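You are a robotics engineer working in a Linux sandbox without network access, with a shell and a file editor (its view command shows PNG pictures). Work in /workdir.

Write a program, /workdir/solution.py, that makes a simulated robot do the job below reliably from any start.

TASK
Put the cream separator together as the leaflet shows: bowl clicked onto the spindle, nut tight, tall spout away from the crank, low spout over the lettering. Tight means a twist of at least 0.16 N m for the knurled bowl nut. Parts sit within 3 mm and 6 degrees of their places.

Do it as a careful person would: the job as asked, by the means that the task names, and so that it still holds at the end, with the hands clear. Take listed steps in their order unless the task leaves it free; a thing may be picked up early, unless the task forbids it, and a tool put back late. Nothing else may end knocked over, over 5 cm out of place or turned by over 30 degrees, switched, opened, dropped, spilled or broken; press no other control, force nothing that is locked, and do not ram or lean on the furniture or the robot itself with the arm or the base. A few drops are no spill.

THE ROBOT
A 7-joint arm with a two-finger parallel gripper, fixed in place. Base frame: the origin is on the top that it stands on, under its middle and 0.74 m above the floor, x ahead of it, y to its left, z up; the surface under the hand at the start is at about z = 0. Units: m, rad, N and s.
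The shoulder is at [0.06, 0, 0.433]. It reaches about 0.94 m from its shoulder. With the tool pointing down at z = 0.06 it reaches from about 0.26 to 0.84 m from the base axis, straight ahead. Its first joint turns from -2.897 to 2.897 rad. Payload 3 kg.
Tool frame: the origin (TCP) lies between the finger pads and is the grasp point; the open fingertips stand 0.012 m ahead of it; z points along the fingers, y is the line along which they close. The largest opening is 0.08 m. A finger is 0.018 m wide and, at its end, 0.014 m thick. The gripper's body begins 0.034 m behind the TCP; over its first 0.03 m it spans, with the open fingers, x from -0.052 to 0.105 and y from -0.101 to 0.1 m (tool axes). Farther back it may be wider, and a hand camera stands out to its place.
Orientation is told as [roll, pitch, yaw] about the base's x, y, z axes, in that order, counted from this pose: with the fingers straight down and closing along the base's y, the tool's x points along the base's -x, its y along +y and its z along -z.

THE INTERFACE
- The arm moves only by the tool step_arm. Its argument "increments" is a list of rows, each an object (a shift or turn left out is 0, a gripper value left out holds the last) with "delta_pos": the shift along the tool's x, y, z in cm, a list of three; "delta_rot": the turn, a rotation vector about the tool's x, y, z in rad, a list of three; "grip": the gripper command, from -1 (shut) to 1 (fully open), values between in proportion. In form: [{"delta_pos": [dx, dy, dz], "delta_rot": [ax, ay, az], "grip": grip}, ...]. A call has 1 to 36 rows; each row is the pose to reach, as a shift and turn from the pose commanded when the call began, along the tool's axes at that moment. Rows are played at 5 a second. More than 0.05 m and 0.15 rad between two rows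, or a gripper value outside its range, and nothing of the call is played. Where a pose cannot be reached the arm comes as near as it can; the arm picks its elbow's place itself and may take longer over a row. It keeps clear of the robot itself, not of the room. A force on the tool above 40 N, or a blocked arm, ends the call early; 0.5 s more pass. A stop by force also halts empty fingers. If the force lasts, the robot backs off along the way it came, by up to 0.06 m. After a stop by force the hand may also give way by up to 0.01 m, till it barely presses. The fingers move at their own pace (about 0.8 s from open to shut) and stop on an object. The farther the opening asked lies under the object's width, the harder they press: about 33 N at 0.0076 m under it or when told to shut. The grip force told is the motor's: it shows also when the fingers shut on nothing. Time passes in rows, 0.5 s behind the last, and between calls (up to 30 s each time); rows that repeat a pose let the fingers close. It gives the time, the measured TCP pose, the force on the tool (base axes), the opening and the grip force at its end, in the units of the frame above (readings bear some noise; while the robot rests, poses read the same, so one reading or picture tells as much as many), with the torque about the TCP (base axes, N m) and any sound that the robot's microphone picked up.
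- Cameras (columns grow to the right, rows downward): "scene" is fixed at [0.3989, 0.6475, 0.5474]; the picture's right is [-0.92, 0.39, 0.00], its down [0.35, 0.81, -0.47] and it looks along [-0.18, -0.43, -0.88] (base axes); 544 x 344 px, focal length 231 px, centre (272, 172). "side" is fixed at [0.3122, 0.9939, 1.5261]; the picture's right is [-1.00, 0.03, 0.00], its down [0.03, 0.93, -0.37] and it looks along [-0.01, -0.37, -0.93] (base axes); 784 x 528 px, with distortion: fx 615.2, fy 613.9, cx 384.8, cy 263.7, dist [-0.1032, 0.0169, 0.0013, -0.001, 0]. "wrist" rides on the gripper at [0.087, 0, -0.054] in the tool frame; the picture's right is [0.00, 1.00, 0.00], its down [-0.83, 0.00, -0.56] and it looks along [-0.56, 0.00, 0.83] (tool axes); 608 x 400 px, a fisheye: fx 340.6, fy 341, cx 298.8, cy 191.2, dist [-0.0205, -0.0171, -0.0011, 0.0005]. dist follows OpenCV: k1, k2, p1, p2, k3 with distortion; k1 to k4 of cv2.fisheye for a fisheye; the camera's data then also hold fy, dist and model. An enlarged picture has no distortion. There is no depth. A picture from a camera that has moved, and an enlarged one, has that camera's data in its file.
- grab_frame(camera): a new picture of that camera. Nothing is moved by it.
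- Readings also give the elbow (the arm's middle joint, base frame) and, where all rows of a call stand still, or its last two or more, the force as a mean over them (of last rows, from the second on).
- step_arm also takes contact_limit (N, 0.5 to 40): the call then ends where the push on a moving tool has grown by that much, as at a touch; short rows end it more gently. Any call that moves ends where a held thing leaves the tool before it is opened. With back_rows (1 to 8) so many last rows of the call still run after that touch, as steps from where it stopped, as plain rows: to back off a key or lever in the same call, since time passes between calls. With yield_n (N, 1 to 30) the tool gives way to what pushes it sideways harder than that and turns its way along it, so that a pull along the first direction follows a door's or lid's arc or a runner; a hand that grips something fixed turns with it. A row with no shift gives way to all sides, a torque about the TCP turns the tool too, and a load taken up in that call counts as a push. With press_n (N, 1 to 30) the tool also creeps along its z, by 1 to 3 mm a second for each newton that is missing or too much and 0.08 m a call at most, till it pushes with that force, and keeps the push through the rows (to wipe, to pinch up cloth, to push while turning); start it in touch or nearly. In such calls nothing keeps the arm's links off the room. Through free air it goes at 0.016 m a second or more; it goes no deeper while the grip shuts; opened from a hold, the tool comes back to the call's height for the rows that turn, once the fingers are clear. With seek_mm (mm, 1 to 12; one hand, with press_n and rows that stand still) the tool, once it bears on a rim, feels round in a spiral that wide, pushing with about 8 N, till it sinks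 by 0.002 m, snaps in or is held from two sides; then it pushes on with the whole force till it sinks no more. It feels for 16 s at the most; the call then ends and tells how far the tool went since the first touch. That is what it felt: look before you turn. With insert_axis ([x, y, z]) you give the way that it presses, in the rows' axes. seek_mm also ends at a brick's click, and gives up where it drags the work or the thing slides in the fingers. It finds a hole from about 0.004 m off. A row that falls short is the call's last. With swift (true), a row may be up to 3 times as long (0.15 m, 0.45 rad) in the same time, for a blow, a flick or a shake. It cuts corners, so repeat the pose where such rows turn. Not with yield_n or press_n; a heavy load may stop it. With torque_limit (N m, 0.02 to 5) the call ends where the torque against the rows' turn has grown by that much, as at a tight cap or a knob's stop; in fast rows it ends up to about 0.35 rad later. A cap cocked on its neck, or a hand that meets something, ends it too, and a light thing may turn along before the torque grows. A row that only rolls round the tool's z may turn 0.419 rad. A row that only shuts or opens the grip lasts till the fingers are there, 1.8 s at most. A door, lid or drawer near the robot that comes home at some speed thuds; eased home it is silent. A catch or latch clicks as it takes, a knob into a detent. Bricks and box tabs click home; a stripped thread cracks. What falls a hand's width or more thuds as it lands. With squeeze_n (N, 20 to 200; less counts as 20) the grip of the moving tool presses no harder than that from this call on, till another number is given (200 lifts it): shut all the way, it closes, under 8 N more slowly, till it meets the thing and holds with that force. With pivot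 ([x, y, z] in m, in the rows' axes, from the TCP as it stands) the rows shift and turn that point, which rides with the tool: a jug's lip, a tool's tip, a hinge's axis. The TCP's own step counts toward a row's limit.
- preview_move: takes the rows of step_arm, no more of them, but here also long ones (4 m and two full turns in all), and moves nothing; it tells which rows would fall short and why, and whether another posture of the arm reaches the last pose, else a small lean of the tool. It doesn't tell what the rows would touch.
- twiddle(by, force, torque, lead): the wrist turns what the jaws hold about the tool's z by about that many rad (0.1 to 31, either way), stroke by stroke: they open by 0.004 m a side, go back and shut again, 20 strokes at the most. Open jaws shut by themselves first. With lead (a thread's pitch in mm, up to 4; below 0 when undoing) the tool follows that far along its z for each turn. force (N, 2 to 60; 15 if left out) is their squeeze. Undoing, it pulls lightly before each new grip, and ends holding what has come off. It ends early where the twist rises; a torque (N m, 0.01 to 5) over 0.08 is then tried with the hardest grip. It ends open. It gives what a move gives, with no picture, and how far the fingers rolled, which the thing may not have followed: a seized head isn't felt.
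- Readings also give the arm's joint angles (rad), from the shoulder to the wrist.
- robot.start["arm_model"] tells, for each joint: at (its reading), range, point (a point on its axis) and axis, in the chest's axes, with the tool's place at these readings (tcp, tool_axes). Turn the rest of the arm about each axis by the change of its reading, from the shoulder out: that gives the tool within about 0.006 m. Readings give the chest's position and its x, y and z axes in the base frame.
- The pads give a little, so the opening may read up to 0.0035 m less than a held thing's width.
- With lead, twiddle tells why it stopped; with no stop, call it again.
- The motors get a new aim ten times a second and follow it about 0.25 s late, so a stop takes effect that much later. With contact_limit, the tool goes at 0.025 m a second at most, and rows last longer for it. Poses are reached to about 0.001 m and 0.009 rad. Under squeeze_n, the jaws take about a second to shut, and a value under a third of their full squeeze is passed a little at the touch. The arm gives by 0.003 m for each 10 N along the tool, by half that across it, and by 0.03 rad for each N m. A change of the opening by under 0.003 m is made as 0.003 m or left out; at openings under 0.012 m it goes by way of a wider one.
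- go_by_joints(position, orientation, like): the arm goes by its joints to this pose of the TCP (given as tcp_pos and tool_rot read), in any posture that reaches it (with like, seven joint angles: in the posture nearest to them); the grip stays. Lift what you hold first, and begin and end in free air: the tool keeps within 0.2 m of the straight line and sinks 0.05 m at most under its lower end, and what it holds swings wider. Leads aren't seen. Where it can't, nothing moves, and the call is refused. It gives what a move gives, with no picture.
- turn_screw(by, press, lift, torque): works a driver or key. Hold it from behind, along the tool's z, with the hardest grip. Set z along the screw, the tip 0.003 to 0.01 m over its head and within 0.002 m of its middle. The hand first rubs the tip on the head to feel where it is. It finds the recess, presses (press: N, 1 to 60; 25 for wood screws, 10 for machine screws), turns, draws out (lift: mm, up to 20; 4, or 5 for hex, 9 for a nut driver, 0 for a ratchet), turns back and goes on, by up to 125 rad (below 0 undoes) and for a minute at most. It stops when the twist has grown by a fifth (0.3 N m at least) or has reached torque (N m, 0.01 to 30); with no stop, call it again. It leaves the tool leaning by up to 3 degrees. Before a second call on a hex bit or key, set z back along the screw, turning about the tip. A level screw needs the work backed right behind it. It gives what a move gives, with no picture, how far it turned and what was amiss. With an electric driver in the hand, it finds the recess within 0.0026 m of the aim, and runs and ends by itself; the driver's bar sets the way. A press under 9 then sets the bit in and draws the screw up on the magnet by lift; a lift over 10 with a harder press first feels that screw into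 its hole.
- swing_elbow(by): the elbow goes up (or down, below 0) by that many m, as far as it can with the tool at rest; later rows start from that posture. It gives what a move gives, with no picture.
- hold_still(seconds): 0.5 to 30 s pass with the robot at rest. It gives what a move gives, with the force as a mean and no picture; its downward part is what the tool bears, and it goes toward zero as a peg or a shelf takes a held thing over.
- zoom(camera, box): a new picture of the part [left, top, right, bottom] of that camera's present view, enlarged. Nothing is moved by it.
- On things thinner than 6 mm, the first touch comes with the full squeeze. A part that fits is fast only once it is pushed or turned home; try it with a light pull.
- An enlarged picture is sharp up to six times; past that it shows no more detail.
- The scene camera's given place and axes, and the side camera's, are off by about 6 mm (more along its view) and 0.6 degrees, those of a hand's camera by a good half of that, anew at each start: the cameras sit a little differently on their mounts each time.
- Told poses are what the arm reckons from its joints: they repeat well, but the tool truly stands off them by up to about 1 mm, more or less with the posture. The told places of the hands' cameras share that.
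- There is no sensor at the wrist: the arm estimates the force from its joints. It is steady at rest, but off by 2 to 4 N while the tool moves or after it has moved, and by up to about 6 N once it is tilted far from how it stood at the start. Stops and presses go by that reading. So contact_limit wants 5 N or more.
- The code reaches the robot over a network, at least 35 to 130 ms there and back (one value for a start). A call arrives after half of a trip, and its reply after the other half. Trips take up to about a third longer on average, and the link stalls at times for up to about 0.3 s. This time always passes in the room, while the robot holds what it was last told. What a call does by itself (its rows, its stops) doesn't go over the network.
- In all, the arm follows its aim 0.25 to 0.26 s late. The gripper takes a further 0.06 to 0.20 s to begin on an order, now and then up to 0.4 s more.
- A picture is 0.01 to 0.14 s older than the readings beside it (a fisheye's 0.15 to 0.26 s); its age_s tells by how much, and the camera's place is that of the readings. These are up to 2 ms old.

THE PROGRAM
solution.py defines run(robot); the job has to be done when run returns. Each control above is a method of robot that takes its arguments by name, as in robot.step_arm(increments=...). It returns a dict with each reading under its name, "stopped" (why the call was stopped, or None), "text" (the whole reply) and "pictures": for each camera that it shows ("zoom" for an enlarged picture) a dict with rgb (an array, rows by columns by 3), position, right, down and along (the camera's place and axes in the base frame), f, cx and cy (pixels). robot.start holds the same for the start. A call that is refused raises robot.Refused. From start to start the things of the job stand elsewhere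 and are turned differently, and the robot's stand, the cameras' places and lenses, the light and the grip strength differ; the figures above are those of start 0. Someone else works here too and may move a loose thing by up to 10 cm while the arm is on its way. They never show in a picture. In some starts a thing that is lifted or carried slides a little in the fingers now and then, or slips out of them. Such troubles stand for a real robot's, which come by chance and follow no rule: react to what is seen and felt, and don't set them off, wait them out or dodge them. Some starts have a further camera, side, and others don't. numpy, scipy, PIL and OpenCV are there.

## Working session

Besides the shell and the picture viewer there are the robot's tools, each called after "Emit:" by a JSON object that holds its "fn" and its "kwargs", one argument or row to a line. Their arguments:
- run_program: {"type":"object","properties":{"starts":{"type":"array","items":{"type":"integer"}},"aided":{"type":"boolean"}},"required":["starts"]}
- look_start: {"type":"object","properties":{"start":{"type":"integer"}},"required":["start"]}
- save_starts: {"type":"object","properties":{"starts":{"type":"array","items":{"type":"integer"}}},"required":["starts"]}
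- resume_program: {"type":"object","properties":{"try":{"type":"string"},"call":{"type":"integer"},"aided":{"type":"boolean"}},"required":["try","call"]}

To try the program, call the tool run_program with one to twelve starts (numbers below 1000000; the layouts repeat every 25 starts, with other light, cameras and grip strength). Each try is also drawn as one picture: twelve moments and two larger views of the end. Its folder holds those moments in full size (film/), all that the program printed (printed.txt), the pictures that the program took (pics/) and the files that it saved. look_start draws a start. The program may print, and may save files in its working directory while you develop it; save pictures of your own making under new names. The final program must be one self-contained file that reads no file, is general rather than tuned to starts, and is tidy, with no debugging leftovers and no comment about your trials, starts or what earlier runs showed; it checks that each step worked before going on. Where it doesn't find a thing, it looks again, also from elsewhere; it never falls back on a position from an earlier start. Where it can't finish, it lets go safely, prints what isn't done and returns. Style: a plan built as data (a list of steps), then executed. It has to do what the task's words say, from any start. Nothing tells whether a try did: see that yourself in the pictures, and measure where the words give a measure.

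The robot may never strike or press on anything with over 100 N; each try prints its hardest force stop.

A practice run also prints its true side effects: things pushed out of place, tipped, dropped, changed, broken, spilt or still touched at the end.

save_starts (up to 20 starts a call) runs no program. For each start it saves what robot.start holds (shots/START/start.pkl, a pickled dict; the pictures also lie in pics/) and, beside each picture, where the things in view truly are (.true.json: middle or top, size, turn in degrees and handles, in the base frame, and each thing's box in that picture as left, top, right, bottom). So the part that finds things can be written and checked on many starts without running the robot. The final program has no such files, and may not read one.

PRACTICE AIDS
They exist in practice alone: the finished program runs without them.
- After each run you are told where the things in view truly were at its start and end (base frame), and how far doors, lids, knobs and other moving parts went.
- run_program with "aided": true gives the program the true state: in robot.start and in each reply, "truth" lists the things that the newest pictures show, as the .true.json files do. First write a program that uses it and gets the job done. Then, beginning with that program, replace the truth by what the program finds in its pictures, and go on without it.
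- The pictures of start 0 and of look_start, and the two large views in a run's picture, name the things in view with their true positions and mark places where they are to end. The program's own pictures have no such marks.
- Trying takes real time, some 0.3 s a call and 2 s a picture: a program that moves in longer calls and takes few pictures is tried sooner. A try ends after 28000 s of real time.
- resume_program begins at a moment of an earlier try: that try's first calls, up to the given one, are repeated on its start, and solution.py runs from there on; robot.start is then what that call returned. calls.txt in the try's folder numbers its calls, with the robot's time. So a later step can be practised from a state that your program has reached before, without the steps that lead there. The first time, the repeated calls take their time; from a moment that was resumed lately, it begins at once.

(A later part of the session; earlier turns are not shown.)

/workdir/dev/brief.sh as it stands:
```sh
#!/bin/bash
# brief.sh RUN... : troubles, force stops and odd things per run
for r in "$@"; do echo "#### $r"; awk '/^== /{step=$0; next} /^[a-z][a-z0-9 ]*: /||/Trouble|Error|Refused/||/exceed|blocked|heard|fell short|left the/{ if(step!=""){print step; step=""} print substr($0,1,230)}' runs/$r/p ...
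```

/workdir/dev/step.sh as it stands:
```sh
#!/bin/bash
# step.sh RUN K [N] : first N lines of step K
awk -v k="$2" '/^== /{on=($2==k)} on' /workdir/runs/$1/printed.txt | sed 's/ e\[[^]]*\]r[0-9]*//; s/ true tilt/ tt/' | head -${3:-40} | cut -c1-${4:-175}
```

```bash
cd /workdir; dev/step.sh 033_start70 10 150 200
```

```text
== 10 nut after call 228 real 2047s
  any_grasp (2.3s): NUT grip 0 z17 open 47 lean 0 tool tilt 0
    #229 step1  t451.0 p[1.7 -0.5 270.0] j0.09,-0.17 F[0.6 -1.1 2.1] g46.5/0 
    #230 step12  t454.0 p[295.9 -194.6 60.9] j0.19,-0.26 F[0.0 -0.3 1.8] g46.5/0 
  inspect@231: NUT [297.6 -194.7 -0.2] tilt 0.4 yaw -49 s0.79 moved [-0.6 2.1 -0.2]
    #232 step3  t456.0 p[297.9 -194.3 38.6] j0.18,-0.27 F[-1.0 0.8 2.5] g46.5/0 
    #233 step1 {'contact_limit': 6} t457.5 p[297.4 -194.1 17.0] j0.17,-0.28 F[-0.4 0.4 2.8] g46.5/0 
    #234 step1 {'squeeze_n': 200.0} t458.6 p[297.5 -194.0 16.8] j0.17,-0.27 F[-0.5 0.9 3.0] g30.5/30 
    #235 step4  t460.0 p[297.4 -194.5 57.2] j0.19,-0.27 F[0.1 -0.5 0.2] g30.5/30 
  in_hand@236: NUT [297.2 -194.5 40.4] tilt 0.2 yaw -47 s0.77 moved [0.0 -0.2 0.2]
    #237 step14  t462.3 p[228.3 -182.3 131.6] j0.19,-0.23 F[0.1 1.6 0.4] g0.0/23 stopped in row 5: the held thing left the tool
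nut: it slipped out of the fingers
    #238 step1  t463.1 p[228.3 -182.1 161.1] j0.20,-0.23 F[-0.3 -0.3 0.9] g0.0/24 
    #239 step1  t464.7 p[228.1 -182.3 161.4] j0.20,-0.23 F[-0.6 -0.2 1.3] g79.5/0 
    #240 step9  t467.1 p[193.6 -117.4 383.7] j0.19,-0.04 F[1.2 1.0 2.5] g79.5/0 
  look_round (15.4s): CHAMBER [224.3 -34.4 0.0] tilt 0.0 yaw -135 s0.89 | NUT [236.9 -154.8 0.0] tilt 0.0 yaw -135 s0.63
  any_grasp (2.2s): NUT grip 0 z17 open 47 lean 0 tool tilt 0
    #242 step1  t473.8 p[193.7 -117.6 383.4] j0.19,-0.04 F[1.0 0.7 2.6] g46.5/0 
    #243 step17  t477.8 p[237.2 -154.8 59.7] j0.17,-0.28 F[0.9 1.7 1.2] g46.5/0 
  inspect@244: NUT [238.5 -155.2 -1.0] tilt 0.0 yaw -98 s0.69 moved [-0.8 1.4 -1.0]
    #245 step3  t479.8 p[239.0 -154.9 38.4] j0.16,-0.28 F[-0.6 0.6 1.7] g46.5/0 
    #246 step1 {'contact_limit': 6} t481.2 p[238.6 -155.7 15.8] j0.15,-0.29 F[-0.7 -0.4 1.7] g46.5/0 
    #247 step1 {'squeeze_n': 200.0} t482.2 p[238.4 -155.6 15.5] j0.15,-0.29 F[-0.9 -0.5 1.6] g31.4/30 
    #248 step4  t483.6 p[238.2 -155.8 56.3] j0.17,-0.28 F[-0.5 1.8 -0.1] g31.4/30 
  in_hand@249: NUT [237.9 -155.8 40.2] tilt 0.3 yaw -100 s0.62 moved [0.2 -0.3 0.9]
  in_hand@249: NUT [238.0 -155.8 40.2] tilt 0.5 yaw -101 s0.61 moved [0.2 -0.3 0.9]
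    #250 step12  t486.1 p[126.7 -120.9 177.3] j0.07,-0.11 F[0.0 1.3 -0.1] g0.0/21 heard: thud stopped in row 6: the held thing left the tool
nut: it slipped out of the fingers
    #251 step1  t486.9 p[126.7 -120.5 207.5] j0.08,-0.10 F[0.4 0.2 0.8] g0.0/21 
    #252 step1  t488.3 p[126.7 -120.8 207.5] j0.08,-0.10 F[0.3 0.0 0.9] g79.5/0 
    #253 step10  t490.9 p[127.8 -125.5 370.7] j0.10,-0.03 F[0.5 -0.3 0.9] g79.5/0 
  look_round (17.3s): CHAMBER [224.3 -34.4 0.0] tilt 0.0 yaw -135 s0.89 | NUT [156.7 -138.8 0.0] tilt 0.0 yaw -136 s0.65
  any_grasp (3.0s): NUT grip 0 z17 open 47 lean 0 tool tilt 0
    #255 step1  t498.4 p[128.0 -125.7 370.4] j0.10,-0.03 F[0.4 -0.2 1.0] g47.6/0 
    #256 step14  t501.8 p[157.4 -138.9 110.2] j0.23,-0.30 F[0.4 0.7 2.2] g47.6/0 
    #257 step5  t503.4 p[156.6 -139.5 59.9] j0.19,-0.34 F[-0.2 0.5 2.7] g47.6/0 
  inspect@258: NUT [156.5 -138.7 -0.5] tilt 0.4 yaw -55 s0.71 moved [0.0 -0.2 -0.5]
    #259 step3  t505.4 p[156.6 -139.2 38.1] j0.15,-0.33 F[-0.3 -0.5 1.6] g47.6/0 
    #260 step1 {'contact_limit': 6} t506.8 p[156.6 -138.7 16.1] j0.13,-0.34 F[0.4 1.4 1.4] g47.6/0 
    #261 step1 {'squeeze_n': 200.0} t508.0 p[156.6 -138.4 16.6] j0.13,-0.34 F[-0.4 0.1 1.9] g30.5/30 
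    #262 step4  t509.4 p[156.1 -137.8 56.9] j0.16,-0.33 F[0.3 0.7 -0.4] g30.5/30 
  in_hand@263: NUT [156.5 -138.0 40.9] tilt 0.3 yaw -51 s0.59 moved [-0.2 0.3 1.0]
  in_hand@263: NUT [156.4 -138.0 40.9] tilt 0.4 yaw -54 s0.60 moved [-0.1 0.3 1.1]
    #264 step12  t513.3 p[-0.2 0.5 261.2] j0.15,0.03 F[0.8 1.1 0.4] g30.5/30 
  in_hand@265: NUT [0.2 -0.5 244.9] tilt 0.4 yaw -120 s0.61 moved [0.1 0.7 -0.3]
  in_hand@265: NUT [0.2 -0.6 244.9] tilt 0.5 yaw -120 s0.62 moved [0.2 0.8 -0.4]
    #266 step2  t515.1 p[-0.5 0.3 246.2] j0.16,0.00 F[-1.2 0.2 1.0] g30.5/30 
    #267 step4 {'yield_n': 3, 'contact_limit': 10} t516.5 p[-0.6 0.4 237.6] j0.16,-0.01 F[-0.6 1.6 3.0] g30.5/30 
    #268 twid0 {'by': 25, 'force': 20, 'torque': 0.25, 'lead': 2} t580.4 p[0.3 0.1 234.4] j0.52,0.06 F[0.9 0.9 2.7] g47.6/0 fingers rolled: 17.802 strokes: 7
    #269 twid0 {'by': 25, 'force': 20, 'torque': 0.25, 'lead': 2} t643.9 p[0.1 0.1 232.1] j0.57,0.04 F[0.0 1.2 1.9] g47.6/0 fingers rolled: 15.708 strokes: 6
    #270 twid0 {'by': 25, 'force': 20, 'torque': 0.25, 'lead': 2} t706.7 p[-0.1 0.5 232.2] j0.57,0.04 F[0.7 0.8 1.8] g47.6/0 fingers rolled: 15.708 strokes: 6
    #271 twid0 {'by': 25, 'force': 20, 'torque': 0.25, 'lead': 2} t769.5 p[0.3 0.2 232.4] j0.57,0.03 F[0.7 0.3 1.9] g47.6/0 fingers rolled: 15.708 strokes: 6
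    #272 twid0 {'by': -25, 'force': 30, 'torque': 0.5, 'lead': -2} t779.4 p[1.1 -0.0 238.9] j0.32,0.01 F[0.7 0.6 1.3] g30.5/30 fingers rolled: -5.061 strokes: 2 stopped: it has come off its thread and
    #273 step1  t780.4 p[1.1 -0.0 238.9] j0.32,0.01 F[0.7 0.6 2.1] g37.5/0 
    #274 step4  t781.8 p[1.0 0.3 294.1] j0.30,0.08 F[0.0 0.8 2.5] g37.5/0 
    #275 step1  t782.9 p[1.0 0.3 293.9] j0.30,0.08 F[-0.2 0.6 2.4] g70.3/0 
nut: it does not run down tight
nut: it does not sit right
  any_grasp (3.3s): NUT grip 0 z17 open 47 lean 0 tool tilt 3
    #277 step1  t788.8 p[1.0 0.3 293.8] j0.30,0.08 F[-0.2 0.7 2.4] g47.3/0 
    #278 step18  t793.0 p[0.3 -0.6 283.2] j0.50,0.18 F[0.0 0.8 2.2] g47.3/0 
    #279 step17  t797.0 p[-0.6 -0.2 272.0] j0.77,0.36 F[0.6 -0.2 2.5] g47.3/0 
  inspect@280: NUT [-0.2 -0.5 209.7] tilt 3.2 yaw 123 s0.66 moved [-0.6 -0.4 -1.1]
    #281 step3  t799.0 p[-0.4 0.4 248.6] j0.82,0.26 F[0.6 1.1 2.5] g47.3/0 
    #282 step1 {'contact_limit': 6} t800.5 p[-0.3 0.1 226.0] j0.86,0.13 F[0.5 1.2 3.1] g47.3/0 
    #283 step1 {'squeeze_n': 200.0} t802.2 p[-0.3 0.1 226.0] j0.86,0.13 F[0.5 1.4 3.3] g31.4/30 
    #284 step4  t803.5 p[-0.1 0.9 266.8] j0.79,0.32 F[1.3 1.1 1.4] g31.4/30 
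  in_hand@285: NUT [-0.0 -0.3 250.6] tilt 0.1 yaw 121 s0.67 moved [0.5 0.6 0.8]
    #286 step10  t806.9 p[-0.2 0.9 261.1] j0.59,0.27 F[0.8 0.4 1.7] g31.4/29 
  in_hand@287: NUT [-0.3 0.5 245.2] tilt 0.5 yaw 180 s0.64 moved [0.6 -0.9 0.2]
  in_hand@287: NUT [-0.4 0.6 245.2] tilt 0.5 yaw 180 s0.64 moved [0.6 -1.0 0.3]
    #288 step2  t808.6 p[-0.4 0.2 245.7] j0.59,0.26 F[1.3 -0.1 0.7] g31.4/30 
    #289 step4 {'yield_n': 3, 'contact_limit': 10} t809.9 p[-0.4 0.3 236.2] j0.59,0.24 F[-0.5 0.6 2.9] g31.4/30 
    #290 twid0 {'by': 25, 'force': 20, 'torque': 0.25, 'lead': 2} t875.1 p[-0.9 0.5 235.3] j0.69,0.26 F[-0.1 0.2 2.5] g49.3/0 fingers rolled: 18.85 strokes: 7
    #291 twid0 {'by': 25, 'force': 20, 'torque': 0.25, 'lead': 2} t938.8 p[-0.4 0.9 235.2] j0.62,0.24 F[-0.6 0.1 3.0] g48.2/0 fingers rolled: 15.359 strokes: 6
    #292 twid0 {'by': 25, 'force': 20, 'torque': 0.25, 'lead': 2} t1002.5 p[-0.7 -0.0 233.9] j0.60,0.24 F[0.1 0.7 2.4] g47.9/0 fingers rolled: 15.708 strokes: 6
    #293 twid0 {'by': 25, 'force': 20, 'torque': 0.25, 'lead': 2} t1065.3 p[-0.7 0.8 236.4] j0.60,0.25 F[-0.1 0.0 2.2] g47.6/0 fingers rolled: 15.708 strokes: 6
    #294 twid0 {'by': -25, 'force': 30, 'torque': 0.5, 'lead': -2} t1070.0 p[-5.3 3.7 239.6] j0.51,0.25 F[-0.5 0.2 1.8] g0.0/22 stopped: the force on the tool passed its limit at 40 N (the readings ar
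    #295 step1  t1071.2 p[-5.3 3.7 239.6] j0.51,0.25 F[-0.4 0.3 1.7] g37.0/0 
    #296 step4  t1072.5 p[-5.4 4.2 294.8] j0.48,0.31 F[0.1 0.3 1.5] g37.0/0 
    #297 step1  t1073.7 p[-5.4 4.2 294.7] j0.48,0.31 F[0.1 0.2 1.6] g70.0/0 
nut: it does not run down tight
nut: it does not sit right
  any_grasp (2.0s): NUT grip 0 z17 open 47 lean 0 tool tilt 1
    #299 step1  t1079.5 p[-5.4 4.2 294.7] j0.48,0.31 F[0.2 0.2 1.5] g47.0/0 
    #300 step18  t1083.7 p[-2.1 1.1 283.4] j0.25,0.14 F[0.7 -0.3 3.9] g47.0/0 
    #301 step14  t1087.1 p[-1.5 -1.0 268.8] j0.09,0.02 F[-0.9 -0.1 4.0] g47.0/0 
  inspect@302: NUT [-0.3 0.2 209.7] tilt 0.4 yaw 64 s0.69 moved [-1.8 -0.2 1.4]
    #303 step3  t1089.2 p[-0.1 0.2 248.3] j0.09,0.03 F[0.2 -0.2 4.2] g47.0/0 
    #304 step1 {'contact_limit': 6} t1090.6 p[-0.6 0.5 226.9] j0.10,0.02 F[0.7 -0.4 4.1] g47.0/0 
    #305 step1 {'squeeze_n': 200.0} t1092.3 p[-0.5 0.5 226.3] j0.10,0.02 F[0.4 -0.6 3.8] g31.4/31 
    #306 step4  t1093.7 p[-0.4 0.9 266.6] j0.10,0.04 F[1.3 -0.1 0.7] g31.4/30 
  in_hand@307: NUT [-0.2 0.9 250.2] tilt 0.2 yaw 62 s0.65 moved [-0.2 0.1 0.6]
    #308 step18  t1098.7 p[0.3 0.6 263.6] j0.29,0.07 F[0.8 -0.4 0.4] g31.4/30 
    #309 step11  t1101.5 p[0.4 0.1 262.3] j0.41,0.10 F[0.6 0.2 1.7] g31.4/30 
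  in_hand@310: NUT [0.3 -0.8 245.8] tilt 0.4 yaw -90 s0.67 moved [0.5 0.6 -0.1]
    #311 step2  t1103.2 p[-0.1 0.7 245.9] j0.41,0.09 F[-0.1 0.0 2.5] g31.4/30 
    #312 step3 {'yield_n': 3, 'contact_limit': 10} t1104.4 p[0.1 0.8 237.6] j0.41,0.07 F[0.3 -0.8 3.5] g31.4/30 
    #313 twid0 {'by': 25, 'force': 20, 'torque': 0.25, 'lead': 2} t1167.2 p[-0.4 0.2 234.0] j0.56,0.08 F[-0.4 -0.4 2.8] g48.4/0 fingers rolled: 17.104 strokes: 6
    #314 twid0 {'by': 25, 'force': 20, 'torque': 0.25, 'lead': 2} t1230.4 p[-0.2 -0.2 232.0] j0.55,0.08 F[-0.6 -1.5 2.7] g47.6/0 fingers rolled: 15.533 strokes: 6
    #315 twid0 {'by': 25, 'force': 20, 'torque': 0.25, 'lead': 2} t1292.9 p[-0.2 -0.4 231.7] j0.56,0.09 F[-0.6 -0.7 2.6] g47.6/0 fingers rolled: 15.708 strokes: 6
    #316 twid0 {'by': 25, 'force': 20, 'torque': 0.25, 'lead': 2} t1356.1 p[0.8 0.3 230.7] j0.66,0.09 F[0.4 -0.4 2.8] g47.6/0 fingers rolled: 16.232 strokes: 6
    #317 twid0 {'by': -25, 'force': 30, 'torque': 0.5, 'lead': -2} t1380.8 p[0.6 0.5 237.4] j0.30,0.06 F[-1.3 -0.8 0.6] g30.5/30 fingers rolled: -8.552 strokes: 3 stopped: it has come off its thread a
    #318 step1  t1382.2 p[0.5 0.5 237.6] j0.30,0.06 F[-1.6 -0.2 2.0] g37.5/0 
    #319 step4  t1383.6 p[0.8 0.8 292.8] j0.28,0.11 F[-1.6 0.3 1.9] g37.5/0 
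    #320 step1  t1384.8 p[0.9 0.6 292.8] j0.28,0.11 F[-1.8 0.2 1.6] g70.3/0 
nut: it does not run down tight
nut: it does not sit right
  any_grasp (1.7s): NUT grip 0 z17 open 47 lean 0 tool tilt 1
    #322 step1  t1390.2 p[0.9 0.6 292.8] j0.28,0.11 F[-1.8 0.1 1.7] g47.3/0 
    #323 step18  t1394.4 p[0.9 -0.8 281.5] j0.49,0.19 F[-0.2 0.4 3.0] g47.3/0 
    #324 step14  t1397.8 p[-0.1 -0.4 271.2] j0.72,0.28 F[0.2 -1.2 3.5] g47.3/0 
  inspect@325: NUT [1.2 -0.9 209.3] tilt 1.1 yaw 116 s0.69 moved [-0.2 0.5 -1.0]
    #326 step3  t1399.7 p[0.7 -0.9 247.7] j0.74,0.22 F[1.3 -0.2 3.8] g47.3/0 
    #327 step1 {'contact_limit': 6} t1401.2 p[0.6 -1.0 226.9] j0.76,0.13 F[0.7 -0.7 3.6] g47.3/0 
    #328 step1 {'squeeze_n': 200.0} t1402.3 p[0.6 -0.8 226.6] j0.76,0.13 F[0.8 -0.6 3.8] g31.4/30 
    #329 step4  t1403.7 p[1.3 -0.8 267.4] j0.72,0.27 F[-1.4 0.5 0.7] g31.4/30 
  in_hand@330: NUT [1.4 -1.1 250.4] tilt 0.3 yaw 119 s0.68 moved [0.2 0.1 0.0]
    #331 step11  t1407.2 p[-0.4 0.5 262.2] j0.56,0.18 F[-0.4 0.2 2.4] g31.4/30 
  in_hand@332: NUT [-0.4 0.6 246.1] tilt 0.7 yaw -176 s0.66 moved [0.2 -0.1 0.9]
    #333 step2  t1408.9 p[-0.4 0.5 245.2] j0.56,0.17 F[-1.0 -0.4 1.6] g31.4/30 
    #334 step3 {'yield_n': 3, 'contact_limit': 10} t1410.0 p[-0.2 0.5 236.8] j0.57,0.14 F[-0.6 1.1 3.6] g31.4/30 
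    #335 twid0 {'by': 25, 'force': 20, 'torque': 0.25, 'lead': 2} t1475.6 p[-0.6 -0.2 233.8] j0.65,0.13 F[-1.2 -2.3 2.3] g48.7/0 fingers rolled: 19.373 strokes: 7
    #336 twid0 {'by': 25, 'force': 20, 'torque': 0.25, 'lead': 2} t1538.4 p[-0.3 -0.0 232.5] j0.59,0.12 F[-0.2 -0.4 1.9] g47.6/0 fingers rolled: 15.359 strokes: 6
    #337 twid0 {'by': 25, 'force': 20, 'torque': 0.25, 'lead': 2} t1601.5 p[-0.7 0.1 231.7] j0.58,0.11 F[-0.9 0.2 3.1] g47.6/0 fingers rolled: 15.708 strokes: 6
    #338 twid0 {'by': 25, 'force': 20, 'torque': 0.25, 'lead': 2} t1665.0 p[-0.3 -0.2 230.7] j0.57,0.11 F[-2.1 0.1 2.2] g47.6/0 fingers rolled: 15.708 strokes: 6
    #339 twid0 {'by': -25, 'force': 30, 'torque': 0.5, 'lead': -2} t1675.3 p[0.1 0.4 237.0] j0.28,0.07 F[-1.0 -2.3 1.6] g30.5/30 fingers rolled: -5.061 strokes: 2 stopped: it has come off its thread a
    #340 step1  t1676.7 p[0.1 0.5 237.2] j0.28,0.07 F[-1.3 -1.5 2.7] g36.7/0 
    #341 step4  t1678.1 p[-0.0 1.1 292.8] j0.27,0.12 F[0.4 -1.3 2.7] g36.7/0 
    #342 step1  t1679.3 p[0.1 0.9 292.9] j0.27,0.12 F[0.0 -1.1 2.6] g69.7/0 
nut: it does not run down tight
nut: it does not sit right
Stopped: the nut would not go on. Not done: nut, tall spout, low spout, float chamber, float, tank, stopper.
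    #344 step5  t1681.9 p[-0.1 1.4 490.4] j0.19,0.11 F[-0.6 0.3 2.5] g69.7/0 
-                                                                                                                                                                                                       
```

```bash
cd /workdir; dev/step.sh 033_start90 16 90 200
```

```text
== 16 stopper after call 435 real 6092s
  any_grasp (9.4s): STOPPER grip 6 z81 open 32 lean 52 tool tilt 44
    #436 step1  t1009.4 p[-30.0 -54.2 381.8] j-0.11,0.10 F[-1.6 0.1 1.7] g32.2/0 
    #437 step10  t1012.1 p[151.5 68.8 366.6] j0.12,0.00 F[0.2 1.6 2.9] g32.2/0 
    #438 step13  t1015.3 p[151.9 68.7 67.6] j0.09,-0.03 F[-1.0 0.6 1.0] g32.2/0 
  inspect@440: STOPPER [133.2 146.0 3.8] tilt 83.8 yaw -108 s0.72 moved [-0.4 0.3 0.5]
    #441 step4  t1018.1 p[153.6 68.8 40.8] j0.09,-0.05 F[-0.1 0.1 2.1] g32.2/0 
    #442 step1 {'contact_limit': 6} t1019.5 p[153.4 68.9 19.4] j0.09,-0.05 F[-0.8 0.5 3.1] g32.2/0 
    #443 step1 {'squeeze_n': 200.0} t1020.7 p[153.4 69.0 19.4] j0.09,-0.05 F[-1.1 0.6 2.9] g0.0/28 
    #444 step1  t1021.8 p[153.4 69.0 19.3] j0.09,-0.05 F[-1.2 0.7 2.8] g31.8/0 
    #445 step2  t1022.8 p[153.5 68.9 40.6] j0.10,-0.05 F[-0.7 1.2 1.0] g31.8/0 
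    #446 step1  t1023.6 p[153.6 68.6 70.9] j0.10,-0.05 F[-0.7 1.3 1.4] g31.8/0 
    #447 step1  t1024.9 p[153.6 68.7 70.5] j0.10,-0.05 F[-0.7 1.4 1.3] g79.9/0 
    #448 step9  t1027.3 p[162.3 89.3 367.0] j0.14,-0.01 F[-1.2 0.2 -0.6] g79.9/0 
  look_round (14.5s): HOLDER [210.1 90.6 0.0] tilt 0.0 yaw -90 s0.83 | STOPPER [142.8 153.1 2.6] tilt 82.7 yaw -174 s0.57
stopper: the fingers did not close on it as they should
  any_grasp (41.5s): STOPPER grip 2 z42 open 20 lean 105 tool tilt 22
    #450 step1  t1059.0 p[162.4 89.2 367.3] j0.14,-0.01 F[-0.8 -0.2 0.1] g20.0/0 
    #451 step18  t1063.4 p[126.5 93.9 262.9] j0.19,-0.60 F[-0.8 -0.1 4.1] g20.0/0 
    #452 step4  t1064.8 p[119.9 119.5 242.4] j0.21,-0.73 F[-1.6 1.1 2.6] g20.0/0 
    #453 step10  t1067.4 p[120.3 119.0 68.0] j0.01,-1.30 F[-0.5 -0.9 3.5] g20.0/0 
  inspect@454: STOPPER [141.3 152.5 3.6] tilt 81.4 yaw -147 s0.68 moved [0.7 -1.2 1.9]
  any_grasp (35.2s): STOPPER grip 0 z66 open 34 lean 120 tool tilt 39
    #455 step1  t1098.8 p[120.3 119.2 68.1] j0.01,-1.30 F[-0.4 -0.8 3.5] g33.7/0 
    #456 step8  t1101.1 p[107.7 99.9 218.8] j0.18,-1.02 F[-0.4 1.9 3.2] g33.7/0 
    #457 step9  t1103.5 p[107.4 99.7 67.8] j0.07,-1.32 F[0.0 -0.9 3.8] g33.7/0 
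  inspect@458: HOLDER [210.7 91.1 -0.9] tilt 0.9 yaw -90 s0.75 moved [-0.5 0.4 -0.9]
  inspect@459: STOPPER [141.4 152.4 3.3] tilt 81.2 yaw -75 s0.67 moved [1.0 -0.4 2.4]
    #460 step4  t1106.5 p[108.2 99.3 40.7] j0.06,-1.36 F[0.4 0.3 3.3] g33.7/0 
    #461 step1 {'contact_limit': 6} t1107.9 p[108.0 99.0 18.7] j0.05,-1.39 F[-1.3 0.9 3.0] g33.7/0 
    #462 step1 {'squeeze_n': 200.0} t1108.9 p[108.0 99.0 18.7] j0.05,-1.39 F[-1.3 1.0 2.9] g20.7/39 
    #463 step4  t1110.3 p[107.5 99.2 57.9] j0.07,-1.34 F[-0.8 1.5 2.2] g20.7/39 
  in_hand@464: CLOSE_STOPPER [141.1 152.3 41.7] tilt 80.8 yaw -120 s0.64 moved [0.6 -0.2 1.8]
  in_hand@464: CLOSE_STOPPER [141.2 152.3 42.4] tilt 81.0 yaw -118 s0.64 moved [0.7 -0.2 2.3]
    #465 step18  t1128.8 p[-30.2 10.8 370.5] j0.02,-0.47 F[-1.3 0.4 2.4] g20.7/39 
    #466 step15  t1132.3 p[-239.0 -15.7 368.4] j-0.30,-0.00 F[-0.7 3.0 -0.7] g20.7/39 
    #467 go_b0  t1133.7 p[-246.1 -38.2 287.7] j-0.29,0.02 F[-0.8 -0.9 -0.8] g0.0/30 heard: thud stopped: the held thing left the tool
stopper: it slipped out of the fingers
    #468 step1  t1134.4 p[-246.4 -39.7 321.1] j-0.29,0.01 F[-1.0 0.8 1.3] g0.0/30 
    #469 step1  t1135.2 p[-246.0 -37.5 316.7] j-0.29,0.01 F[-1.3 0.7 1.3] g0.0/30 
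    #470 step1  t1136.5 p[-245.8 -37.9 317.0] j-0.29,0.01 F[-1.2 0.7 1.7] g79.5/0 
    #471 step5  t1138.1 p[-248.7 -91.2 367.1] j-0.29,0.02 F[-0.4 0.9 -0.2] g79.5/0 
  look_round (14.3s): STOPPER [-246.8 -103.4 4.4] tilt 84.2 yaw 17 s0.49
  any_grasp (3.9s): STOPPER grip 5 z77 open 33 lean 63 tool tilt 25
    #473 step1  t1145.6 p[-248.6 -91.0 366.9] j-0.29,0.01 F[-0.5 0.8 -0.1] g32.6/0 
    #474 go_b0  t1147.4 p[-178.3 -127.0 312.4] j-0.24,0.52 F[-1.8 0.6 1.3] g32.6/0 
    #475 go_b0  t1148.9 p[-159.7 -164.7 265.7] j-0.09,0.99 F[-1.0 1.2 1.3] g32.6/0 
    #476 go_b0  t1150.4 p[-188.4 -175.3 205.8] j-0.03,1.50 F[-0.5 0.8 2.2] g32.6/0 
    #477 go_b0  t1152.0 p[-232.7 -129.5 131.4] j0.07,1.99 F[-1.2 0.6 3.6] g32.6/0 
    #478 go_b0  t1153.4 p[-247.1 -26.5 67.3] j0.10,2.44 F[-0.8 -0.1 2.0] g32.6/0 
  inspect@479: STOPPER [-246.7 -102.5 6.4] tilt 85.1 yaw 102 s0.81 moved [-1.0 0.3 1.5]
    #480 step4  t1155.7 p[-246.2 -29.5 42.2] j0.05,2.49 F[-1.3 -1.0 1.8] g32.6/0 
    #481 step1 {'contact_limit': 6} t1157.2 p[-246.6 -29.5 19.4] j0.03,2.52 F[-1.4 -0.5 1.6] g32.6/0 
    #482 step1 {'squeeze_n': 200.0} t1158.4 p[-246.1 -29.0 19.2] j0.03,2.52 F[-1.5 0.0 1.9] g22.9/40 
    #483 step4  t1159.8 p[-246.2 -28.2 58.9] j0.07,2.46 F[0.0 0.4 0.9] g22.9/38 
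  in_hand@484: CLOSE_STOPPER [-248.5 -102.3 45.0] tilt 85.0 yaw 106 s0.81 moved [-2.0 -1.7 0.8]
    #485 go_b0  t1163.5 p[-246.0 -28.7 121.7] j0.13,2.27 F[-0.3 -0.5 0.8] g22.9/39 
    #486 go_b0  t1164.6 p[-246.3 -28.5 159.1] j0.12,2.07 F[-0.6 -0.5 2.2] g22.9/39 
    #487 go_b0  t1165.7 p[-246.9 -28.8 192.5] j0.17,1.83 F[-0.6 -1.2 1.1] g22.9/38 
    #488 go_b0  t1166.8 p[-246.7 -28.8 217.4] j0.18,1.63 F[0.5 -1.4 1.7] g22.9/39 
    #489 go_b0  t1167.9 p[-245.9 -29.4 243.3] j0.18,1.40 F[-0.2 1.0 1.3] g22.9/39 
    #490 go_b0  t1168.9 p[-245.9 -29.6 268.0] j0.10,1.15 F[-0.9 0.4 1.3] g22.9/39 
    #491 go_b0  t1170.0 p[-245.8 -29.0 297.0] j0.14,0.94 F[-0.4 -0.4 0.5] g22.9/39 
    #492 go_b0  t1171.2 p[-246.8 -28.6 359.4] j0.13,0.64 F[0.5 -0.7 1.6] g22.9/39 
    #493 go_b0  t1172.2 p[-246.2 -28.8 434.8] j0.14,0.51 F[-0.7 -0.9 1.7] g22.9/39 
    #494 go_b0  t1173.1 p[-246.2 -28.4 459.3] j0.11,0.45 F[-1.6 0.9 0.4] g22.9/39 
    #495 go_b0  t1174.7 p[-183.4 -12.6 425.5] j0.09,-0.12 F[-2.1 -0.9 1.1] g22.9/39 
    #496 go_b0  t1176.2 p[-122.3 -8.1 417.4] j0.08,-0.69 F[0.0 0.0 1.7] g22.9/39 
    #497 go_b0  t1177.8 p[-34.5 -1.0 429.5] j0.08,-1.26 F[0.3 0.1 1.7] g22.9/39 
    #498 go_b0  t1178.8 p[3.0 7.9 436.1] j0.07,-1.46 F[1.1 0.0 2.2] g22.9/39 
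    #499 go_b0  t1179.7 p[2.1 7.4 410.9] j0.08,-1.51 F[0.0 0.4 2.9] g22.9/40 
    #500 step3  t1180.9 p[2.1 7.6 385.4] j0.09,-1.56 F[-0.3 0.1 4.0] g22.9/38 
  in_hand@501: CLOSE_STOPPER [0.3 0.9 311.0] tilt 0.4 yaw -93 s0.76 moved [-0.3 0.6 0.6]
    #502 step2  t1182.7 p[1.7 6.7 369.8] j0.09,-1.61 F[0.5 1.0 3.6] g22.9/39 
    #503 step6 {'yield_n': 3, 'contact_limit': 10} t1184.1 p[2.0 6.5 364.5] j0.10,-1.62 F[-0.7 0.0 4.0] g22.9/39 stopped in row 5: touch
    #504 step5 {'yield_n': 3, 'contact_limit': 10} t1185.2 p[2.1 6.7 364.4] j0.10,-1.62 F[0.0 0.3 4.2] g22.9/39 stopped in row 3: touch
  in_hand@505: CLOSE_STOPPER [0.2 -0.5 289.9] tilt 0.2 yaw -90 s0.75 moved [-0.0 -0.3 -0.1]
    #506 step4 {'press_n': 8, 'seek_mm': 3, 'insert_axis': [-0.7833269096274833, -0.4371654974545782, 0.4419109418069976]} t1197.9 p[5.3 7.5 343.3] j0.10,-1.64 F[0.2 0.8 4.4] g20.7/39 the tool went si
    #507 step3 {'yield_n': 3, 'contact_limit': 10} t1199.0 p[5.0 7.7 351.8] j0.10,-1.62 F[0.3 0.1 1.7] g20.7/39 
    #508 step1  t1200.2 p[5.1 7.7 351.8] j0.10,-1.62 F[0.3 0.2 2.1] g30.7/0 
    #509 step4  t1201.6 p[5.3 7.8 406.3] j0.09,-1.49 F[-0.4 -0.6 2.6] g30.7/0 
    #510 step1  t1202.9 p[5.3 7.8 406.1] j0.09,-1.49 F[-0.3 -0.6 2.7] g69.6/0 
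    #512 step18  t1208.1 p[-47.2 -2.3 440.5] j0.03,-0.70 F[0.1 0.0 2.3] g69.6/0 
    #513 step15  t1211.7 p[-16.8 28.6 479.8] j-0.04,-0.02 F[-2.7 0.5 1.2] g69.6/0 
    #515 step15  t1216.5 p[-32.9 -5.2 479.0] j-0.26,-0.11 F[-1.8 -0.3 2.6] g69.6/0 
    #517 step1  t1218.5 p[-33.4 -5.2 509.0] j-0.27,-0.12 F[-1.3 -0.7 2.2] g69.6/0 
    #518 step1  t1219.5 p[-33.3 -5.2 508.9] j-0.27,-0.12 F[-1.3 -0.7 2.5] g79.5/0 
    #519 step13  t1222.6 p[19.9 -22.1 367.1] j-0.16,0.01 F[-1.8 0.0 1.7] g79.5/0 
    #521 step6  t1228.3 p[-33.2 -60.3 540.7] j-0.24,0.20 F[-1.5 0.1 1.3] g79.5/0 
    #523 step7  t1230.9 p[76.2 9.8 540.5] j-0.00,-0.20 F[-0.2 -0.6 2.0] g79.5/0 
```

```bash
cd /workdir; for r in runs/03[123]_start*; do echo "## $r $(grep -m1 -o "g30.[0-9]/[0-9]*\|g31.[0-9]/[0-9]*" <(awk '/^== /{on=($2==10)} on' $r/printed.txt))"; awk '/^== /{on=($2==10)} on' $r/printed.txt | grep -B1 twid | sed 's/ e\[[^]]*\]r[0-9]*//; s/{.*}//' | awk '{printf "%s", ""; z=$6; sub(/\]/,"",z); r=""; for(i=1;i<=NF;i++){if($i=="rolled:")r=$(i+1)}; s=""; if($0~/stopped/)s="!"; printf "%s(%s)%s ", z, r, s} END{print ""}' | cut -c1-170; done | paste - - | cut -c1-200
```

```text
## runs/031_start20 g31.2/42	237.9() 231.9(18.675) 226.8(15.533) 224.4(4.468)! 
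## runs/031_start21 g31.1/42	236.8()! 230.2(19.548) 224.1(15.708) 222.5(3.578)! 
## runs/031_start22 	
## runs/031_start23 g31.4/29	237.9()! 230.8(20.595) 226.4(15.359) 225.0(2.164)! 
## runs/031_start24 g31.0/44	237.3()! 231.2(18.5) 225.8(15.708) 224.3(3.037)! 
## runs/031_start51 g30.6/35	238.1() 232.7(16.755) 228.5(15.708) 225.7(10.42) 225.6(0.017)! 
## runs/031_start56 g31.4/37	236.9()! 230.6(17.802) 224.8(15.708) 222.7(6.353)! 
## runs/031_start58 g31.0/39	237.9()! 231.3(19.373) 226.5(15.708) 225.6(3.386)! 
## runs/031_start64 	
## runs/031_start65 g30.7/38	237.7()! 232.7(17.628) 228.3(15.708) 226.0(4.904)! 
## runs/031_start68 g31.2/42	237.6()! 230.5(19.373) 225.2(15.708) 223.4(3.648)! 
## runs/031_start69 	
## runs/032_start45 g31.2/47	238.8()! 233.2(17.802) 228.0(15.708) 225.9(5.568)! 
## runs/032_start46 g30.4/38	237.8()! 231.9(19.199) 227.4(15.359) 226.1(4.084)! 
## runs/032_start47 g31.5/37	238.0()! 232.3(19.199) 227.5(15.708) 226.1(3.997)! 
## runs/032_start50 g31.2/32	237.6() 230.9(18.675) 226.0(15.708) 224.3(4.538)! 
## runs/032_start52 g31.0/40	238.1()! 232.9(20.071) 227.9(15.359) 226.2(4.625)! 
## runs/032_start53 g30.9/38	238.6()! 231.7(19.024) 227.4(15.533) 226.0(4.102)! 
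## runs/032_start59 g30.6/42	237.8() 231.4(20.071) 227.3(15.708) 226.2(2.356)! 
## runs/032_start61 g31.3/38	237.5()! 231.8(17.453) 227.7(15.708) 226.0(5.358)! 
## runs/032_start63 g31.3/33	237.5() 231.5(17.977) 227.0(15.708) 225.7(3.648)! 
## runs/032_start67 g31.5/36	237.4()! 231.0(18.85) 225.5(15.708) 224.6(4.904)! 
## runs/032_start89 g30.9/42	238.2() 232.7(17.279) 227.3(15.708) 225.8(6.44)! 
## runs/032_start94 g30.6/47	238.0()! 231.3(18.85) 227.1(15.708) 225.3(4.59)! 
## runs/033_start114 g30.6/33	238.1() 232.9(18.326) 227.6(15.708) 226.0(3.63)! 
## runs/033_start119 g30.8/35	237.3() 231.6(20.944) 226.1(15.708) 224.6(1.955)! 
## runs/033_start70 g30.5/30	237.6() 234.4(17.802) 232.1(15.708) 232.2(15.708) 232.4(15.708) 238.9(-5.061)! () 236.2() 235.3(18.85) 235.2(15.359) 233.9(15.708) 236.4(15.708) 239.6()! () 237.6() 234.0
## runs/033_start71 g31.3/29	237.0()! 231.3(19.722) 226.7(15.359) 226.1(4.084)! 
## runs/033_start72 g31.3/46	237.6() 230.3(18.326) 224.5(15.708) 222.6(5.358)! 
## runs/033_start75 g30.8/41	237.8() 232.1(16.755) 227.2(15.708) 224.7(7.383)! 
## runs/033_start76 g30.6/30	237.2()! 230.7(17.453) 225.8(15.708) 224.7(5.445)! 
## runs/033_start81 g31.1/44	237.5()! 231.9(18.151) 226.8(15.708) 224.7(5.184)! 
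## runs/033_start82 g31.2/38	238.2()! 232.7(17.977) 227.2(15.882) 224.8(5.253)! 
## runs/033_start83 g30.4/44	237.8()! 230.8(18.85) 224.8(15.708) 223.2(4.468)! 
## runs/033_start87 g31.3/36	236.2() 230.8(18.5) 226.9(15.708) 224.7(5.393)! 
## runs/033_start90 g30.3/40	237.9()! 233.2(18.85) 227.8(15.708) 225.9(7.645)! 
```

```bash
cd /workdir; ls runs/033_start70 runs/033_start70/pics | head -30
```

```text
runs/033_start70:
calls.txt
film
film.png
o025_LEAFLET.jpg
o038_LOW_SPOUT.jpg
o040_TALL_SPOUT.jpg
o044_BOWL.jpg
o049_BOWL.jpg
o051_BOWL.jpg
o058_BOWL.jpg
o063_DISTRIBUTOR.jpg
o068_DISTRIBUTOR.jpg
o071_DISTRIBUTOR.jpg
o078_DISTRIBUTOR.jpg
o082_DISC.jpg
o087_DISC.jpg
o089_DISC.jpg
o096_DISC.jpg
o100_DISC.jpg
o105_DISC.jpg
o107_DISC.jpg
o114_DISC.jpg
o118_DISC.jpg
o123_DISC.jpg
o125_DISC.jpg
o132_DISC.jpg
o135_DISC.jpg
o140_DISC.jpg
o142_DISC.jpg
```

```bash
cd /workdir; dev/step.sh 033_start70 0 40 220; dev/brief.sh 033_start70 | head -40; ls runs/033_start70 | tail -25; ls runs/033_start70/film
```

```text
== 0 bowl bottom after call 40 real 571s
  any_grasp (1.8s): BOWL grip 0 z102 open 36 lean 0 tool tilt 0
    #41 step1  t103.2 p[-438.5 125.7 288.2] j-0.51,0.06 F[-1.3 0.6 0.5] g35.6/0 
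    #42 step18  t107.4 p[-185.1 -35.7 174.5] j-0.12,0.04 F[-0.5 -1.2 1.2] g35.6/0 
    #43 step1  t108.1 p[-165.5 -39.6 170.8] j-0.08,0.05 F[-0.7 -0.8 1.0] g35.6/0 
  inspect@44: BOWL [-165.3 -39.8 0.1] tilt 0.1 yaw 134 s0.82 moved [0.1 0.7 0.1]
    #45 step5  t110.6 p[-165.1 -40.2 123.9] j-0.05,0.08 F[-1.0 -0.4 1.6] g35.6/0 
    #46 step1 {'contact_limit': 6} t112.1 p[-164.9 -40.2 102.3] j-0.03,0.08 F[0.3 0.1 0.6] g35.6/0 
    #47 step1 {'squeeze_n': 200.0} t113.3 p[-164.9 -40.1 102.4] j-0.04,0.08 F[-0.5 0.2 0.9] g15.7/30 
    #48 step4  t114.8 p[-165.1 -39.3 142.3] j-0.05,0.06 F[-0.4 0.1 -3.8] g15.7/30 
  in_hand@49: BOWL [-165.3 -38.9 39.9] tilt 0.3 yaw 138 s0.77 moved [0.1 -0.1 -0.4]
    #50 step9  t118.0 p[-0.2 0.9 249.3] j0.14,0.03 F[0.0 0.0 -1.8] g15.7/30 
  in_hand@51: BOWL [-1.1 0.6 147.4] tilt 0.3 yaw 148 s0.77 moved [0.3 -0.6 0.5]
    #52 step2  t119.8 p[1.1 0.5 233.0] j0.15,0.02 F[-0.1 -0.9 -1.8] g15.7/30 
    #53 step13 {'yield_n': 3, 'contact_limit': 10} t123.0 p[1.0 -0.3 199.1] j0.15,-0.03 F[-0.8 -1.4 4.9] g15.7/30 
    #54 step8 {'contact_limit': 14} t124.4 p[0.5 -0.2 198.3] j0.15,-0.03 F[-1.1 -2.8 1.6] g15.7/30 heard: snap stopped in row 4: touch
    #55 step1  t125.4 p[0.6 -0.3 198.3] j0.15,-0.03 F[-0.3 0.1 1.0] g21.8/0 
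    #56 step4  t126.8 p[1.2 0.7 253.3] j0.16,0.04 F[-1.0 -0.5 0.1] g21.8/0 
    #57 step1  t128.0 p[1.5 -0.3 253.2] j0.16,0.04 F[-0.7 -1.0 0.7] g70.0/0 
  seat BOWL [-0.0 0.4 96.4] tilt 0.1 yaw 146 s0.77 off [-0.0 0.4 -0.1]
#### 033_start70
== 0 bowl bottom after call 40 real 571s
    #54 step8 {'contact_limit': 14} t124.4 p[0.5 -0.2 198.3] e[0.0 0.0 0.0]r0 j0.15,-0.03 F[-1.1 -2.8 1.6] g15.7/30 heard: snap stopped in row 4: touch
== 10 nut after call 228 real 2047s
    #237 step14  t462.3 p[228.3 -182.3 131.6] e[0.0 0.0 0.0]r0 j0.19,-0.23 F[0.1 1.6 0.4] g0.0/23 stopped in row 5: the held thing left the tool
nut: it slipped out of the fingers
    #250 step12  t486.1 p[126.7 -120.9 177.3] e[0.0 0.0 0.0]r0 j0.07,-0.11 F[0.0 1.3 -0.1] g0.0/21 heard: thud stopped in row 6: the held thing left the tool
nut: it slipped out of the fingers
nut: it does not run down tight
nut: it does not sit right
nut: it does not run down tight
nut: it does not sit right
nut: it does not run down tight
nut: it does not sit right
nut: it does not run down tight
nut: it does not sit right
o209_HOOD.jpg
o214_HOOD.jpg
o220_HOOD.jpg
o228_HOOD.jpg
o231_NUT.jpg
o236_NUT.jpg
o244_NUT.jpg
o249_NUT.jpg
o258_NUT.jpg
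o263_NUT.jpg
o265_NUT.jpg
o280_NUT.jpg
o285_NUT.jpg
o287_NUT.jpg
o302_NUT.jpg
o307_NUT.jpg
o310_NUT.jpg
o325_NUT.jpg
o330_NUT.jpg
o332_NUT.jpg
pics
printed.txt
solution.py
states.pkl
views.pkl
00_0s.png
01_26s.png
02_93s.png
03_123s.png
04_192s.png
05_241s.png
06_336s.png
07_416s.png
08_707s.png
09_1002s.png
10_1476s.png
11_1682s.png
```

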